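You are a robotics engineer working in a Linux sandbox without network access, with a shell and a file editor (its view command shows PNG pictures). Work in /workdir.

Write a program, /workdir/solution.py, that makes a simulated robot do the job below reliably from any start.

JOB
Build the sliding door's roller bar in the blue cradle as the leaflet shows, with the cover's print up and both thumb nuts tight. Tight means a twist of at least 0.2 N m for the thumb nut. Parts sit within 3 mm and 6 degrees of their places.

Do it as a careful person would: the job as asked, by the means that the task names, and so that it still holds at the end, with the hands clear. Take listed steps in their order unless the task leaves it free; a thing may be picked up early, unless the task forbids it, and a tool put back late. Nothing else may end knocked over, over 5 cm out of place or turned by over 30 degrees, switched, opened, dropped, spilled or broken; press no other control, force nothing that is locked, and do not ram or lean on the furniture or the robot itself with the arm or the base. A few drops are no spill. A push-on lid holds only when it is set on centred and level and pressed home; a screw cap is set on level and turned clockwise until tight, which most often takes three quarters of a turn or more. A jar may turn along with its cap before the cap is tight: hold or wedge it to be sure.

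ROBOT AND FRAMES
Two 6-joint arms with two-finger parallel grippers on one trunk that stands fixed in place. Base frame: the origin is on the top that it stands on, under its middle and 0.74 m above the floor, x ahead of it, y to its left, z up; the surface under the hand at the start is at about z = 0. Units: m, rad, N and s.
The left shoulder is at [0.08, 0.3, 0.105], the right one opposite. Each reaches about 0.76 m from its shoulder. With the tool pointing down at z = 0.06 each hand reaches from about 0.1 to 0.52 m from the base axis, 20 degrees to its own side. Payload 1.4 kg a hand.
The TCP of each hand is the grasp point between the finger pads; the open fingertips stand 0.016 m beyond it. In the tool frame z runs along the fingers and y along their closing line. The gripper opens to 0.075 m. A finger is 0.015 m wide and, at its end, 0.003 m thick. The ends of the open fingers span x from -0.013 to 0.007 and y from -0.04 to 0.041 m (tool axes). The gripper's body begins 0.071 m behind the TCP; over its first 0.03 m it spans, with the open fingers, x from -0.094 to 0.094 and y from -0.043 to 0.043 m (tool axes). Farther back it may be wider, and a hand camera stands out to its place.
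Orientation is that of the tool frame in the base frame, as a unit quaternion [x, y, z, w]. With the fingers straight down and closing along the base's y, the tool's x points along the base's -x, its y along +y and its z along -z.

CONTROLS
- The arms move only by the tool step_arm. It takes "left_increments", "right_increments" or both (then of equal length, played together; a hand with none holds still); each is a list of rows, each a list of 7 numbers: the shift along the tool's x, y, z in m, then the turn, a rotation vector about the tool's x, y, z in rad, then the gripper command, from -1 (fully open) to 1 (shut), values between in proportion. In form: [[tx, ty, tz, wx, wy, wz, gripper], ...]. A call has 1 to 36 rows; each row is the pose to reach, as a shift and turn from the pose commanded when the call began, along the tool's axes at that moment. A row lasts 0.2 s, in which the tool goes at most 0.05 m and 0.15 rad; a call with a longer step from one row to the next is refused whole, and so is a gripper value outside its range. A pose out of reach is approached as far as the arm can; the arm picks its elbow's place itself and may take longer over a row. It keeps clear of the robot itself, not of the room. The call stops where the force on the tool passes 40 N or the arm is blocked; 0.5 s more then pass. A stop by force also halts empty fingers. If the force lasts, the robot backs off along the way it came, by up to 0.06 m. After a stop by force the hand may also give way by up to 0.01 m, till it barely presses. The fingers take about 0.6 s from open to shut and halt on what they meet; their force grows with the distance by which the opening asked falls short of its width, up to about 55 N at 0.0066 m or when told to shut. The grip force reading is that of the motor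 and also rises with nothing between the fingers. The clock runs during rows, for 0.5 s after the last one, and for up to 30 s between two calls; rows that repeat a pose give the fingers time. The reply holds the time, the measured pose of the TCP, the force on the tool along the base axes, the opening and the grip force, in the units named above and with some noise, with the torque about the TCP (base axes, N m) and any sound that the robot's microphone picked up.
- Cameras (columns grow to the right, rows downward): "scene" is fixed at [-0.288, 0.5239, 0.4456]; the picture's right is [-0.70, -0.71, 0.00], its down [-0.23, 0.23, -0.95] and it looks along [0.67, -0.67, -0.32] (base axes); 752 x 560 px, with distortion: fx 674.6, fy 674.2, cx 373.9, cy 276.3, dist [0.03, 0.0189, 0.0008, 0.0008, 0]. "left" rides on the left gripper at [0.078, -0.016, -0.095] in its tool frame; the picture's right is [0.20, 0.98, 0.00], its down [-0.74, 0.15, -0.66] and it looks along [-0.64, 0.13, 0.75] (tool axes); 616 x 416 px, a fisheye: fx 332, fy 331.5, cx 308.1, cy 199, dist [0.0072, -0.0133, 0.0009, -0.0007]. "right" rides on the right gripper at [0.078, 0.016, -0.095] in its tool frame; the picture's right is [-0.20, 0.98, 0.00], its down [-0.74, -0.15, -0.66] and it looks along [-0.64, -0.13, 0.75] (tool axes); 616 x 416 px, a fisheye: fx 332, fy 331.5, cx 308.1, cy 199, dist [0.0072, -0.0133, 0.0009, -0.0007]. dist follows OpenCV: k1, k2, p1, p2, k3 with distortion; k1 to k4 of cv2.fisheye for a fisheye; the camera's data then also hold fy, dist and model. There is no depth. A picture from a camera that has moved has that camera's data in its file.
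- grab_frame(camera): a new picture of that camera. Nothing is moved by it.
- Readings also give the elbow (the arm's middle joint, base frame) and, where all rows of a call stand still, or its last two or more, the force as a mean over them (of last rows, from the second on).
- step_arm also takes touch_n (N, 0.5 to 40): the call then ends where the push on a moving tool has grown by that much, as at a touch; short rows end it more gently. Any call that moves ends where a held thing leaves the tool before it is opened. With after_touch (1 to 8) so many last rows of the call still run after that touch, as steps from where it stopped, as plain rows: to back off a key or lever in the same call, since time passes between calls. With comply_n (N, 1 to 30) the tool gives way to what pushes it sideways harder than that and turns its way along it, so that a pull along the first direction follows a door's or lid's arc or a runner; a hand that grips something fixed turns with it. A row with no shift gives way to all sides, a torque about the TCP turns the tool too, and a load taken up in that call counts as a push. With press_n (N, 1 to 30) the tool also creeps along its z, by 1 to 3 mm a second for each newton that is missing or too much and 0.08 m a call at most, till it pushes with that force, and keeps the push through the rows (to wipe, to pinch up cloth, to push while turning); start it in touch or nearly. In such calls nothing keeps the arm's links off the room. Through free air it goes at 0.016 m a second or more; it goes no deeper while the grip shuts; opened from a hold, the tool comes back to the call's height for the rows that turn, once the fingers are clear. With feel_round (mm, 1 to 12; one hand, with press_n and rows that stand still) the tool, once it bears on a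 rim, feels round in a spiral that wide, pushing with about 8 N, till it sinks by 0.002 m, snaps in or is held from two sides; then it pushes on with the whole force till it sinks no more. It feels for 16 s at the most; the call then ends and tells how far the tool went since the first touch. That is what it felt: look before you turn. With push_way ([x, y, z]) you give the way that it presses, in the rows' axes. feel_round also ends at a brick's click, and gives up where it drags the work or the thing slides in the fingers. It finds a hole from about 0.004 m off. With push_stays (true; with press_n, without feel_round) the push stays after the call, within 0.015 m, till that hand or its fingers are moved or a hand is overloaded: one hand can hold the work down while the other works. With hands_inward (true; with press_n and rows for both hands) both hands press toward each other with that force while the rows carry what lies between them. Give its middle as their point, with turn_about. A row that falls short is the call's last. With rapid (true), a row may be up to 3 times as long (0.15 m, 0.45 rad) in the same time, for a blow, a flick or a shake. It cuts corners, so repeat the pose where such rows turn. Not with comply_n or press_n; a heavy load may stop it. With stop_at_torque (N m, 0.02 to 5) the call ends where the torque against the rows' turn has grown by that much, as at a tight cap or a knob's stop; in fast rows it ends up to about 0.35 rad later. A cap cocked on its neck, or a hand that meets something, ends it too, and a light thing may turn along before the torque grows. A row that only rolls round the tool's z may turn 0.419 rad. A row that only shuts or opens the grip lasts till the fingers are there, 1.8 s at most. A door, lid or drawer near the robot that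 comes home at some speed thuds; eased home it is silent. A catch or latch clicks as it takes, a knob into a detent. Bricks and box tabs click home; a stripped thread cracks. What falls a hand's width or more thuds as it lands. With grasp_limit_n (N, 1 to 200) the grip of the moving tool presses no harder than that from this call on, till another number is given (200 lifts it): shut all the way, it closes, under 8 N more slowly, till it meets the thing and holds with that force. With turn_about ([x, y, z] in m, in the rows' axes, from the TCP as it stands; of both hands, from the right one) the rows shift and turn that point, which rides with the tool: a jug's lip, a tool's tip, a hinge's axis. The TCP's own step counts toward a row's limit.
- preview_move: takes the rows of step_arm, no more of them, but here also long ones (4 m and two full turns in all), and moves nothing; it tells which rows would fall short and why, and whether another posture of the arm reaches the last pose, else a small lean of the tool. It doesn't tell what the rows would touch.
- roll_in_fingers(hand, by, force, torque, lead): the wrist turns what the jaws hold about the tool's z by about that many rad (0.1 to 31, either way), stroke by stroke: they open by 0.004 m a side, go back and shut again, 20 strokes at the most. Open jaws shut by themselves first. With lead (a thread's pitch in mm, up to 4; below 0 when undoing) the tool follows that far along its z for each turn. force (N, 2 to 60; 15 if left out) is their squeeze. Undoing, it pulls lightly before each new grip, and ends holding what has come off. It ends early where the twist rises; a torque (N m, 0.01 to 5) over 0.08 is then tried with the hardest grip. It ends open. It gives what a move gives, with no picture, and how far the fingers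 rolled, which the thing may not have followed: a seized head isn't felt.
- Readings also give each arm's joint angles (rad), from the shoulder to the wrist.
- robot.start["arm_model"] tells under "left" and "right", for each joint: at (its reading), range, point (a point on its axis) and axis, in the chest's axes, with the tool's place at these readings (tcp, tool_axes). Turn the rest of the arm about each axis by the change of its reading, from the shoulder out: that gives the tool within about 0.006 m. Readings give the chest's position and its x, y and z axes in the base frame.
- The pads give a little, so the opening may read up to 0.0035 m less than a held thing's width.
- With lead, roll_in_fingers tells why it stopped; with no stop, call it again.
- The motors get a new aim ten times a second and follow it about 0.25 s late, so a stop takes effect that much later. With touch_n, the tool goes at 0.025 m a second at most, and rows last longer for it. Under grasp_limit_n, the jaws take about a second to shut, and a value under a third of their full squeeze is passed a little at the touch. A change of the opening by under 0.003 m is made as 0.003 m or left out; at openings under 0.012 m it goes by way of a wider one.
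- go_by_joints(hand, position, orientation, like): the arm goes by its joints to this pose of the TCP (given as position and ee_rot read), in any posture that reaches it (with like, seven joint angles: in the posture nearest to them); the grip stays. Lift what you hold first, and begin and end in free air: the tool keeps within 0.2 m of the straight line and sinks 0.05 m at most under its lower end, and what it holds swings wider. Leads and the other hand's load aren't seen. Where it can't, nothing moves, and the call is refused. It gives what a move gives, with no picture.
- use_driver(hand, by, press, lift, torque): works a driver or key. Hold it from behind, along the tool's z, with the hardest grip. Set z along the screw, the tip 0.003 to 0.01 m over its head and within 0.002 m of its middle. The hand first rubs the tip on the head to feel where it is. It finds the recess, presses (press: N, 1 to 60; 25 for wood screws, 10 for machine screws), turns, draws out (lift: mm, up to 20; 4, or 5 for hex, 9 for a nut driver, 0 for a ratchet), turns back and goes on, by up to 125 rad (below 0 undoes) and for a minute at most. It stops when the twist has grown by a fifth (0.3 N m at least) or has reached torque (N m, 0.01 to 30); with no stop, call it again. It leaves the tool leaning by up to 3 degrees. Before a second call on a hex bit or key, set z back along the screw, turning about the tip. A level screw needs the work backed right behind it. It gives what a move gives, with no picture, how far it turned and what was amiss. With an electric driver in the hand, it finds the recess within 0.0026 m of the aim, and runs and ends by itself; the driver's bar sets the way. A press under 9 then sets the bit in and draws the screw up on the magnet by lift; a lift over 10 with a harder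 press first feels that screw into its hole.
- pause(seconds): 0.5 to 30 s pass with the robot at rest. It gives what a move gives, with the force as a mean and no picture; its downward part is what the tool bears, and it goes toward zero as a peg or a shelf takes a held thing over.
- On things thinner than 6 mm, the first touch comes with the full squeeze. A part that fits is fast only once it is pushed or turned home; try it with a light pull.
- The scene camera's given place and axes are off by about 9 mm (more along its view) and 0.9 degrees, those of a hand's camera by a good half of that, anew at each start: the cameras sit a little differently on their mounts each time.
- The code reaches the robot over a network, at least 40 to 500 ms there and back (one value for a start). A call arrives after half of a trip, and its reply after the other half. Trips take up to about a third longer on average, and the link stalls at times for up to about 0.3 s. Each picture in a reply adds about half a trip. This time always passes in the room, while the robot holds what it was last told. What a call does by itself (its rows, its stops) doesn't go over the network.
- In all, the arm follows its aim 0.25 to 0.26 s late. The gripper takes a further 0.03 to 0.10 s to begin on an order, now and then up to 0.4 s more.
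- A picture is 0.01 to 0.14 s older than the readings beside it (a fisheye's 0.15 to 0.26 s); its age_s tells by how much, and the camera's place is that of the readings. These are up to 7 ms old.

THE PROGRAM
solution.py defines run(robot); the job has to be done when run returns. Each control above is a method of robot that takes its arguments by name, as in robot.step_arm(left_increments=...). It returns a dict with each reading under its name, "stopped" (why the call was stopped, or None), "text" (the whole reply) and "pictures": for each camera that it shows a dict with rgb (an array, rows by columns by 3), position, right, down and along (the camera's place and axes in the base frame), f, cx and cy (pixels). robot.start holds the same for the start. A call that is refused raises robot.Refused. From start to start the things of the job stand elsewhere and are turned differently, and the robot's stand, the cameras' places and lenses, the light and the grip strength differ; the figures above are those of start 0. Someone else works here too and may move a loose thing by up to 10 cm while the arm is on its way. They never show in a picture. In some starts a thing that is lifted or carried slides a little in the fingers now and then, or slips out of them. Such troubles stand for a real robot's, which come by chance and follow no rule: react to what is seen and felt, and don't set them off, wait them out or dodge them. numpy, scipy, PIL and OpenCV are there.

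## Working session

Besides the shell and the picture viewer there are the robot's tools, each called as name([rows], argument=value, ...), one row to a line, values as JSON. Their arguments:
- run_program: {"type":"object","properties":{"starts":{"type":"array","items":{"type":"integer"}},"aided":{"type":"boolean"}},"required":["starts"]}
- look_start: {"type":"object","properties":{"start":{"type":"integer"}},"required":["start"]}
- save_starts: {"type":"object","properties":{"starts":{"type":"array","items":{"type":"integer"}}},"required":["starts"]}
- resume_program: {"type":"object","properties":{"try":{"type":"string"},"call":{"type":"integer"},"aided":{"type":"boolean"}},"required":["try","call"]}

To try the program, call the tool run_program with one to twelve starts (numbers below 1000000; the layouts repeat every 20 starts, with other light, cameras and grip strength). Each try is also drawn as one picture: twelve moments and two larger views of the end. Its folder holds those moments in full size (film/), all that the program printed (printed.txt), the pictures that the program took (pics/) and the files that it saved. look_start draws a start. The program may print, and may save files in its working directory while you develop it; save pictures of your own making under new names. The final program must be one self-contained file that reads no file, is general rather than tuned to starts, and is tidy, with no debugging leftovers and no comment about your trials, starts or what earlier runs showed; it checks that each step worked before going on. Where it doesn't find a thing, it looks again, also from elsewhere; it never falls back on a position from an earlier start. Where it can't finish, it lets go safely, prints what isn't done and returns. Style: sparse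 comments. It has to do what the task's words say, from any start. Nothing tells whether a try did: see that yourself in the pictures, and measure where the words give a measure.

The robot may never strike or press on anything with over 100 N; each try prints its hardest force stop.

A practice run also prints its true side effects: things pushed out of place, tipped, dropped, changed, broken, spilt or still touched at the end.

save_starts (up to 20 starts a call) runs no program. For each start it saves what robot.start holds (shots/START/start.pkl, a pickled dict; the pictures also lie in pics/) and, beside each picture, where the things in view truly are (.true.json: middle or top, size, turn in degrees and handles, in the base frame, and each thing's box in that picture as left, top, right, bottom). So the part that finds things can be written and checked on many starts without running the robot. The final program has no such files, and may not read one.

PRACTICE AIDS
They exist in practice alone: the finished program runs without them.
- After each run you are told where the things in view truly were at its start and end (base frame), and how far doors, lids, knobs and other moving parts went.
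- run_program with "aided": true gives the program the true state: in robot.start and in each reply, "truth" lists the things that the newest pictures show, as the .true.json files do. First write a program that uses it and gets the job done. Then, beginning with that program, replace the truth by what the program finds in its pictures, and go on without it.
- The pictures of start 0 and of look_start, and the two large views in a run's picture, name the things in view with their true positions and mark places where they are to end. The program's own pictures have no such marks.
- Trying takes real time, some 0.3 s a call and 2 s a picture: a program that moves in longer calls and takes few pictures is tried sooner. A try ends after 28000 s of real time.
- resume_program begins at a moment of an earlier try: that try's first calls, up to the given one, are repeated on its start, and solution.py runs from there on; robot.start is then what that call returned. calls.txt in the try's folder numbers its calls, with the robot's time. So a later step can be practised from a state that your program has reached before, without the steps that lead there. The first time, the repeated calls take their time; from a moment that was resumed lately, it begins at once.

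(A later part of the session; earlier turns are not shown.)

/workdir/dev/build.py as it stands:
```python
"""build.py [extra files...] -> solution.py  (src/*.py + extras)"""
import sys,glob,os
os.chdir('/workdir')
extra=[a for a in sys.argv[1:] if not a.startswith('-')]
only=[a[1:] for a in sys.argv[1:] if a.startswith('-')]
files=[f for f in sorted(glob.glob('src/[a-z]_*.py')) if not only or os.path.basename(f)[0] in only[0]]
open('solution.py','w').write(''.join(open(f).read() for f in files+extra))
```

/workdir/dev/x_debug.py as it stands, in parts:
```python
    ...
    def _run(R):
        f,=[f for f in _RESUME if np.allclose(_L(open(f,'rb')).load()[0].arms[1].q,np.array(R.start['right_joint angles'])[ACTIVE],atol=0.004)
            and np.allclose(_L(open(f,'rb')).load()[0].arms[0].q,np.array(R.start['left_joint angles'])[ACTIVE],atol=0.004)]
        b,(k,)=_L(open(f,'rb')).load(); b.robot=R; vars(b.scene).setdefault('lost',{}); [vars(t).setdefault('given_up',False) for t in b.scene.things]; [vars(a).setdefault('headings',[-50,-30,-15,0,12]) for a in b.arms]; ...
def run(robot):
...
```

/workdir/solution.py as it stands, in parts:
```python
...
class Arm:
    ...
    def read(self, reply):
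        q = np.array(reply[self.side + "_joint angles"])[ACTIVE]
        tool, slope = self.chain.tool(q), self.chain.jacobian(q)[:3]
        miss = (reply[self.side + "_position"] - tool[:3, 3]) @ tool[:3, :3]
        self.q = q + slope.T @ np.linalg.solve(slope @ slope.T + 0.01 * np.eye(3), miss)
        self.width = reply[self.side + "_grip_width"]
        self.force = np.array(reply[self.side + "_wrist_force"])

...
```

```bash
cd /workdir && sed -i "s/b.robot=R; vars(b.scene)/b.robot=R; b.scene.views=[]; vars(b.scene)/" dev/x_debug.py && python3 dev/build.py && cat > dev/lint.py <<'E'
import ast,re,collections
s=open('/workdir/solution.py').read(); t=ast.parse(s); n=collections.Counter(re.findall(r'\w+',s))
print('long',[i+1 for i,l in enumerate(s.split('\n')) if len(l)>120])
names={x.name for x in ast.walk(t) if isinstance(x,(ast.FunctionDef,ast.ClassDef))}|{x.id for x in ast.walk(t) if isinstance(x,ast.Name) and isinstance(x.ctx,ast.Store)}|{a.asname or a.name for x in ast.walk(t) if isinstance(x,(ast.Import,ast.ImportFrom)) for a in x.names}
loads={x.id for x in ast.walk(t) if isinstance(x,ast.Name) and isinstance(x.ctx,ast.Load)}|{x.attr for x in ast.walk(t) if isinstance(x,ast.Attribute) and isinstance(x.ctx,ast.Load)}
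print('unused',sorted(names-loads),sorted({x.attr for x in ast.walk(t) if isinstance(x,ast.Attribute) and isinstance(x.ctx,ast.Store)}-loads))
import builtins
args={a.arg for x in ast.walk(t) if isinstance(x,ast.arguments) for a in x.args+[y for y in(x.vararg,x.kwarg) if y]}|{x.name for x in ast.walk(t) if isinstance(x,ast.ExceptHandler)}
print('undefined',{x.id for x in ast.walk(t) if isinstance(x,ast.Name)}-names-args-set(dir(builtins)))
for f in ast.walk(t):
    if isinstance(f,ast.FunctionDef):
        st={x.id for x in ast.walk(f) if isinstance(x,ast.Name) and isinstance(x.ctx,ast.Store)}|{a.arg for a in f.args.args}; ld={x.id for x in ast.walk(f) if isinstance(x,ast.Name) and isinstance(x.ctx,ast.Load)}
        if st-ld-{'_'}: print(f.name,st-ld-{'_'})
print('words',re.findall(r'truth|pickle|open\(|start \d+|TODO',s), len(s.split('\n')))
E
python3 dev/lint.py; cat src/a_math.py src/b_chain.py src/c_shapes.py
```

```text
long []
unused ['_', 'run', 'tilt_of', 'wrap'] []
undefined set()
identify {'self'}
footprint {'self'}
words [] 2082
import collections
import contextlib
import copy
import functools
import itertools

import cv2
import numpy as np
from scipy.spatial import ConvexHull
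from scipy.spatial.transform import Rotation

MM = 0.001
DEG = np.pi / 180
X, Y, Z = np.eye(3)
DOWN = np.diag([-1.0, 1.0, -1.0])


# ---------------------------------------------------------------- geometry

def skew(vector):
    return np.cross(np.eye(3), vector)


def spin(axis, angle):
    angle = np.asarray(angle, float)[..., None, None]
    k = skew(axis)
    return np.eye(3) + np.sin(angle) * k + (1 - np.cos(angle)) * (k @ k)


def frame(place=(0, 0, 0), axes=np.eye(3)):
    place = np.asarray(place, float)
    pose = np.zeros(np.broadcast_shapes(place.shape[:-1], axes.shape[:-2]) + (4, 4))
    pose[..., :3, :3] = axes
    pose[..., :3, 3] = place
    pose[..., 3, 3] = 1
    return pose


def flat(x, y, z, yaw=0.0):
    return frame((x, y, z), spin(Z, yaw))


def nudge(six):
    return frame(six[:3], cv2.Rodrigues(np.array(six[3:], float))[0])


def offset(pose):
    return np.r_[pose[:3, 3], Rotation.from_matrix(pose[:3, :3]).as_rotvec()]


def adjoint(pose):
    out = np.zeros((6, 6))
    out[:3, :3] = out[3:, 3:] = pose[:3, :3]
    out[:3, 3:] = skew(pose[:3, 3]) @ pose[:3, :3]
    return out


def inv(pose):
    return np.linalg.inv(pose)


def apply(pose, points):
    return np.asarray(points, float) @ pose[..., :3, :3].swapaxes(-1, -2) + (
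        pose[:3, 3] if pose.ndim == 2 else pose[..., None, :3, 3])


def shifted(pose, by):
    return frame(pose[..., :3, 3] + by, pose[..., :3, :3])


def norm(vectors):
    return np.linalg.norm(vectors, axis=-1)


def unit(vectors):
    return vectors / (norm(vectors)[..., None] + 1e-12)


def wrap(angle):
    return (angle + np.pi) % (2 * np.pi) - np.pi


def yaw_of(pose):
    return np.arctan2(pose[1, 0], pose[0, 0])


def tilt_of(pose):
    return np.arccos(np.clip(pose[2, 2], -1, 1))


def grid(*axes):
    return np.stack(np.meshgrid(*axes, indexing="ij"), -1).reshape(-1, len(axes))


# ---------------------------------------------------------------- kinematics

ACTIVE = [0, 1, 3, 4, 5, 6]


class Chain:
    """An arm's nominal kinematics. Joint vectors and poses may come in stacks."""

    def __init__(self, model, chest):
        self.limits = np.array(model["range"])[ACTIVE]
        self.points = np.array(model["point"])[ACTIVE] + chest
        self.axes = unit(np.array(model["axis"])[ACTIVE])
        tool_axes = Rotation.from_matrix(np.array(model["tool_axes"]).T).as_matrix()
        self.home = frame(np.array(model["tcp"]) + chest, tool_axes)
        self.axes, self.points, self.home = self.joints(-np.array(model["at"])[ACTIVE])
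        self.foot = self.points[0] * [1, 1, 0]
        self.straight = -np.arctan2(*(self.points[3] - self.points[2])[[0, 2]])
        self.limits[2, 0] = self.straight

    def joints(self, q):
        pose, axes, points = np.eye(4), [], []
        for j, (axis, point) in enumerate(zip(self.axes, self.points)):
            turn = spin(axis, q[..., j])
            pose = pose @ frame(point - turn @ point, turn)
            axes.append(pose[..., :3, :3] @ axis)
            points.append(pose[..., :3, :3] @ point + pose[..., :3, 3])
        return np.stack(axes, -2), np.stack(points, -2), pose @ self.home

    def tool(self, q):
        return self.joints(q)[2]

    def jacobian(self, q):
        """Shift and turn of the tool, in its own axes, for each joint."""
        axes, points, tool = self.joints(q)
        return np.vstack([(np.cross(axes, tool[:3, 3] - points) @ tool[:3, :3]).T, (axes @ tool[:3, :3]).T])

    def weight(self, q):
        """Rough gravity torque on each joint."""
        axes, points, tool = self.joints(q)
        hand = tool[..., :3, 3] - 0.11 * tool[..., :3, 2]
        masses = [(1, 1.4, points[..., 1:3, :].mean(-2)), (2, 0.9, points[..., 2:4, :].mean(-2)),
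                  (3, 0.45, points[..., 4, :]), (5, 0.9, hand)]
        return sum((np.cross(at[..., None, :] - points, -9.8 * mass * Z) * axes).sum(-1) * (np.arange(6) <= last)
                   for last, mass, at in masses)

    def solve(self, tool):
        """Joint angles for a tool pose, elbow up; nan where it is out of reach."""
        p = self.points
        hub = np.array([p[5, 0], p[0, 1], p[4, 2]])
        wrist = (tool @ inv(self.home) @ np.r_[hub, 1])[..., :3] - self.foot
        heading = np.arctan2(wrist[..., 1], wrist[..., 0])
        axes = spin(Z, -heading) @ tool[..., :3, :3]
        along = axes[..., :, 2]
        pitch = np.arctan2(along[..., 0], along[..., 2]) % (2 * np.pi)
        swing = np.arccos(np.clip(along[..., 1] * self.home[1, 2], -1, 1))
        rest = (spin(Y, pitch) @ spin(self.axes[4], swing)).swapaxes(-1, -2) @ axes @ self.home[:3, :3].T
        roll = np.arctan2(rest[..., 0, 2], rest[..., 0, 0]) * self.axes[5, 1]
        upper, fore, short = p[2, 2] - p[1, 2], p[3] - p[2], hub[2] - p[3, 2]
        lower = np.hypot(fore[0], fore[2])
        out = norm(wrist[..., :2]) - short * np.sin(pitch) - (p[1, 0] - p[0, 0])
        up = wrist[..., 2] - short * np.cos(pitch) - p[1, 2]
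        cos = (out ** 2 + up ** 2 - upper ** 2 - lower ** 2) / (2 * upper * lower)
        bend = np.arccos(np.where(abs(cos) < 1, cos, np.nan))
        shoulder = np.arctan2(out, up) - np.arctan2(lower * np.sin(bend), upper + lower * np.cos(bend))
        elbow = bend + self.straight
        return np.stack([heading * self.axes[0, 2], shoulder, elbow, pitch - shoulder - elbow, swing, roll], -1)

    def margin(self, q):
        return np.nan_to_num(np.minimum(q - self.limits[:, 0], self.limits[:, 1] - q).min(-1), nan=-1)


# ---------------------------------------------------------------- shapes (sizes in mm)

TABLE, BRASS, ORANGE, RED, BLACK, GREY, BLUE, OTHER, HIDDEN = range(9)


def box(x, y, z):
    return grid(x, y, z) * MM


def ring(radius, z, at=(0, 0), sides=24):
    angle = np.arange(sides) * 2 * np.pi / sides
    radius *= (1 + 1 / np.cos(np.pi / sides)) / 2
    return np.c_[at[0] + radius * np.cos(angle), at[1] + radius * np.sin(angle), np.full(sides, z)] * MM


def drum(radius, low, high):
    return np.vstack([ring(radius, low), ring(radius, high)])


def pin(radius, top, at):
    return np.vstack([ring(r, z, at, 12) for r, z in ((radius, 4), (radius, top - 1.2), (radius - 1, top))])


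def block(x, y, z, corner):
    return np.vstack([box((corner - x, x - corner), (-y, y), z), box((-x, x), (corner - y, y - corner), z)])


def oblong(x, y, z):
    return box(x, y, [z])[[0, 1, 3, 2]]


class Shape:
    """Convex solids and flat marks, with points strung along the edges and spread over the top.

    It looks the same at so many turns about its z axis; 0 if it is round.
    """

    def __init__(self, colour, solids, marks=(), step=3, turns=1):
        self.colour, self.turns, self.sided = colour, turns, turns > 0
        self.spins = flat(0, 0, 0, np.arange(0, 360, 360 / (turns or 24)) * DEG)
        edges, planes = [], []
        for k, corners in enumerate(solids):
            hull = ConvexHull(corners)
            faces = hull.equations
            planes.append(faces[np.unique(faces.round(5) + 0.0, axis=0, return_index=True)[1]])
            for i, m in grid(range(len(faces)), range(3)):
                one, two = faces[i, :3], faces[hull.neighbors[i, m], :3]
                if hull.neighbors[i, m] > i and one @ two < 0.99999:
                    edges.append((*corners[np.delete(hull.simplices[i], m)], one, two, one @ two < 0.8, k))
        for mark in marks:
            edges += [(a, b, Z, Z, True, -1) for a, b in zip(mark, np.roll(mark, 1, 0))]
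        rows = []
        for a, b, *rest in edges:
            count = max(1, round(norm(b - a) / (step * MM)))
            rows += [(a + (b - a) * (i + 0.5) / count, unit(b - a), *rest) for i in range(count)]
        self.points, self.along, self.one, self.two, self.sharp, self.solid = map(np.array, zip(*rows))
        self.solids, self.planes = solids, np.vstack(planes)
        self.cuts = np.cumsum([0] + [len(p) for p in planes[:-1]])
        low, high = np.vstack(solids).min(0), np.vstack(solids).max(0)
        self.middle, self.size = (low + high) / 2, high - low
        self.radius = norm(self.size) / 2
        top = grid(*[np.arange(a + MM / 2, b, 1.5 * MM) for a, b in zip(low[:2], high[:2])], [-0.1])
        top[:, 2] = 10 - 10.1 * self.entry(10 * Z, top)
        self.top = top[np.isfinite(top[:, 2])]
        face = self.top[np.random.default_rng(0).permutation(len(self.top))[:160]]
        for mark in marks:
            outline = (mark[:, :2] / MM).astype(np.float32)
            face = face[[cv2.pointPolygonTest(outline, tuple(p[:2] / MM), True) < -0.5 for p in face]]
        self.face = face

    def entry(self, eye, points, grow=0.0):
        """Share of the way from the eye to each point at which a solid is entered; inf for a miss."""
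        gap = grow - self.planes[:, :3] @ eye - self.planes[:, 3]
        rate = (points - eye) @ self.planes[:, :3].T + 1e-15
        way = gap / rate
        into = np.maximum.reduceat(np.where(rate < 0, way, 0), self.cuts, 1)
        out = np.minimum.reduceat(np.where(rate < 0, np.inf, way), self.cuts, 1)
        return np.where(into < out, into, np.inf).min(1)

    def edges(self, eye):
        """Edge points that the eye sees, and which of them lie on the outline."""
        sight = unit(eye - self.points)
        one, two = (sight * self.one).sum(1), (sight * self.two).sum(1)
        rim = (one > 0) != (two > 0)
        index = np.nonzero(rim | (self.sharp & (one > 0.15) & (two > 0.15)))[0]
        entry = self.entry(eye, self.points[index], -0.15 * MM)
        return index[entry >= 1], (rim[index] & np.isinf(entry))[entry >= 1]


AXLES = [(x, -10) for x in (-105, -45, 45, 105)]
STUDS = [(-75, 12), (75, 12)]
TONGUES = [(-142, 0), (142, 0)]
SADDLE = 24
PAD = np.array([0.5, 0, 10]) * MM
FINGER_CUTS = [(16, -5.1, 6.3, 2.9), (2.7, -16.9, 7.2, 4.7), (-9.3, -25, 6.8, 6.8), (-23.3, -35, 7.4, 11.5),
               (-39.3, -46.7, 7.3, 18.4), (-55.3, -67.5, 6.3, 25.5)]


def cradle_solids():
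    solids = [box((-170, 170), (-40, 40), (0, 8))]
    for s in (-1, 1):
        across, lengthwise = (s * 68, s * 82), (-12, 12)
        solids += [box(across, (-31, 31), (8, SADDLE)), box((s * 140.4, s * 163), lengthwise, (8, SADDLE))]
        solids.append(np.vstack([box((s * 155.6, s * 163), lengthwise, [SADDLE]),
                                 box((s * 158, s * 163), lengthwise, [28])]))
        solids += [np.vstack([box(across, (u * 23.6, u * 31), [SADDLE]), box(across, (u * 26, u * 31), [28])])
                   for u in (-1, 1)]
    return solids


def finger(side):
    cuts = [box((a, b), (0.2 * side, thick * side), [z]) for z, a, b, thick in FINGER_CUTS]
    return Shape(BLACK, [np.vstack(pair) for pair in zip(cuts, cuts[1:])], step=2)


SHEET = box((-155, 155), (-23, 23), (0, 4))
SHAPES = {
    "cradle": Shape(BLUE, cradle_solids(), [oblong((-50, 50), (-38.6, -25.1), 8.2)], 6),
    "plate": Shape(GREY, [SHEET, box((-8, 8), (-2, 2), (4, 15))]
                   + [box((x - 2, x + 2), (-8, 8), (4, 15)) for x, _ in TONGUES]
                   + [pin(4, 25, at) for at in AXLES] + [pin(3, 36, at) for at in STUDS], step=5),
    "cover": Shape(GREY, [SHEET], [ring(4.4, 4, at, 12) for at in AXLES] + [ring(3.4, 4, at, 12) for at in STUDS], 5),
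    "bush": Shape(BRASS, [drum(10.35, 0.2, 1.7), drum(7.05, 1.7, 15)], [ring(4.3, 15, sides=16)], turns=0),
    "wheel": Shape(ORANGE, [drum(18, 0.1, 2), drum(14, 2, 10), drum(18, 10, 11.9)], [ring(7.4, 11.9)], turns=0),
    "spacer": Shape(BLACK, [drum(6.85, 0.4, 15.6)], [ring(3.4, 15.6, sides=16)], turns=0),
    "nut": Shape(BRASS, [drum(6, 0, 4), drum(13, 4, 14)], [ring(3.3, 14, sides=16)], turns=0),
    "buffer": Shape(GREY, [block(11, 19, (0, 15), 2.5)], [oblong((-2.4, 2.4), (-8.4, 8.4), 15)], turns=2),
    "guide": Shape(RED, [block(16, 13, (0, 15), 2), box((-11, 11), (-31, -13), (5.5, 9.5))],
                   [oblong((-8.4, 8.4), (-2.4, 2.4), 15)]),
}
LONG = ("cradle", "plate", "cover")
SMALL = [kind for kind in SHAPES if kind not in LONG]
FINGERS = {side: finger(side) for side in (-1, 1)}
PALM = Shape(BLACK, [box((-72, 8), (-64, 64), (-110, -54))], step=8)
```

```bash
cd /workdir && cat src/a_math.py && grep -n "wrap\b\|tilt_of" -r src dev --include=*.py | head -30; cat dev/build.py; wc -l src/*.py
```

```text
import collections
import contextlib
import copy
import functools
import itertools

import cv2
import numpy as np
from scipy.spatial import ConvexHull
from scipy.spatial.transform import Rotation

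MM = 0.001
DEG = np.pi / 180
X, Y, Z = np.eye(3)
DOWN = np.diag([-1.0, 1.0, -1.0])


# ---------------------------------------------------------------- geometry

def skew(vector):
    return np.cross(np.eye(3), vector)


def spin(axis, angle):
    angle = np.asarray(angle, float)[..., None, None]
    k = skew(axis)
    return np.eye(3) + np.sin(angle) * k + (1 - np.cos(angle)) * (k @ k)


def frame(place=(0, 0, 0), axes=np.eye(3)):
    place = np.asarray(place, float)
    pose = np.zeros(np.broadcast_shapes(place.shape[:-1], axes.shape[:-2]) + (4, 4))
    pose[..., :3, :3] = axes
    pose[..., :3, 3] = place
    pose[..., 3, 3] = 1
    return pose


def flat(x, y, z, yaw=0.0):
    return frame((x, y, z), spin(Z, yaw))


def nudge(six):
    return frame(six[:3], cv2.Rodrigues(np.array(six[3:], float))[0])


def offset(pose):
    return np.r_[pose[:3, 3], Rotation.from_matrix(pose[:3, :3]).as_rotvec()]


def adjoint(pose):
    out = np.zeros((6, 6))
    out[:3, :3] = out[3:, 3:] = pose[:3, :3]
    out[:3, 3:] = skew(pose[:3, 3]) @ pose[:3, :3]
    return out


def inv(pose):
    return np.linalg.inv(pose)


def apply(pose, points):
    return np.asarray(points, float) @ pose[..., :3, :3].swapaxes(-1, -2) + (
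        pose[:3, 3] if pose.ndim == 2 else pose[..., None, :3, 3])


def shifted(pose, by):
    return frame(pose[..., :3, 3] + by, pose[..., :3, :3])


def norm(vectors):
    return np.linalg.norm(vectors, axis=-1)


def unit(vectors):
    return vectors / (norm(vectors)[..., None] + 1e-12)


def wrap(angle):
    return (angle + np.pi) % (2 * np.pi) - np.pi


def yaw_of(pose):
    return np.arctan2(pose[1, 0], pose[0, 0])


def tilt_of(pose):
    return np.arccos(np.clip(pose[2, 2], -1, 1))


def grid(*axes):
    return np.stack(np.meshgrid(*axes, indexing="ij"), -1).reshape(-1, len(axes))
src/a_math.py:79:def wrap(angle):
src/a_math.py:87:def tilt_of(pose):
dev/t20.py:6:    print(f,arm.side,'hand',hand[:3,3]*1e3,'r',norm((hand[:3,3]-ch.foot)[:2]),'pitch',tilt_of(hand@frame(axes=DOWN))/DEG,'post',arm.posture(hand),ch.margin(arm.posture(hand)),'up12',arm.posture(shifted(hand,Z*.012)),ch.margin(last))
dev/x_flip.py:13:_wrap(Builder,'turn_over'); _wrap(Mover,'glide',False,lambda s,r,a,h:'miss %s'%(offset(inv(h)@a.hand())*_U)); _wrap(Builder,'close_on',False,lambda s,r,a,t,g,w:'w %.1f off %s'%(a.width*1e3,offset(t.pose@g)*_U if r else ''))
dev/t21.py:5:    print(f,step.kind,'%.2f'%p.cost,p.arm.side,p.thing.pose[:3,3]*1e3,'grip',p.grip,'tilt %.0f'%(tilt_of(p.hand@frame(axes=DOWN))/DEG),'hand',p.hand[:3,3]*1e3,p.spot if p.spot is None else p.spot[:3,3]*1e3,'%.1fs'%(time.time()-t))
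dev/t40.py:19:            if sc>0.15: print('\n     #%d'%k,(m*1e3).round(),'tilt %d (%d) score %.2f share %.2f %.1fs'%(tilt_of(th.pose)/DEG,tilt_of(fits[0][0])/DEG,sc,share,time.time()-t0),end=''); ims.append(overlay(W,v,3,m,(32,28)))
dev/x_debug.py:38:def _wrap(cls,name,nest=True,after=None):
dev/x_debug.py:61:_wrap(Mover,'look',False,lambda s,r,a:'#%d jump %s'%(_S['calls'],_S['jump'])+''.join(' %s %s'%(k,_S[k]) for k in('slid','new','gone') if len(_S[k])))
dev/x_debug.py:62:_wrap(Mover,'arrive',False,lambda s,r,a,h,*_:'miss %s'%(np.r_[a.hand()[:3,3]-h[:3,3],offset(inv(h)@a.hand())[3:]]*_U))
dev/x_debug.py:63:_wrap(Mover,'travel',False); _wrap(Scene,'refind',False)
dev/x_debug.py:64:_wrap(Builder,'plan',False,lambda s,r,st:'pitch %d lean %d'%(round(-np.arcsin(r.hand[2,0])/DEG),round(np.arcsin(r.hand[2,1])/DEG))+('' if r.grip<0 else ' width %d'%(GRIPS[st.kind].widths[r[3]]*1e3)))
dev/x_debug.py:65:for _n in _NESTED if '_NESTED' in dir() else ('survey','fit','grasp','insert','set_down','put_aside','tighten','rake'): _wrap(Builder,_n,True,(lambda s,r,p:'width %.1f'%(p.arm.width*1e3)) if _n=='grasp' else None)
dev/t11.py:12:        s=(kind_of(t['name']),e.round(),round(wrap(yaw_of(P)-t['yaw']*DEG)/DEG),t['tilt'],round(tilt_of(P)/DEG)) if norm(e)<50 else ''
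"""build.py [extra files...] -> solution.py  (src/*.py + extras)"""
import sys,glob,os
os.chdir('/workdir')
extra=[a for a in sys.argv[1:] if not a.startswith('-')]
only=[a[1:] for a in sys.argv[1:] if a.startswith('-')]
files=[f for f in sorted(glob.glob('src/[a-z]_*.py')) if not only or os.path.basename(f)[0] in only[0]]
open('solution.py','w').write(''.join(open(f).read() for f in files+extra))
    92 src/a_math.py
    71 src/b_chain.py
   136 src/c_shapes.py
   163 src/d_view.py
    67 src/e_arm.py
   304 src/f_world.py
   273 src/g_scene.py
   231 src/h_room.py
   207 src/i_move.py
   537 src/j_job.py
  2081 total
```

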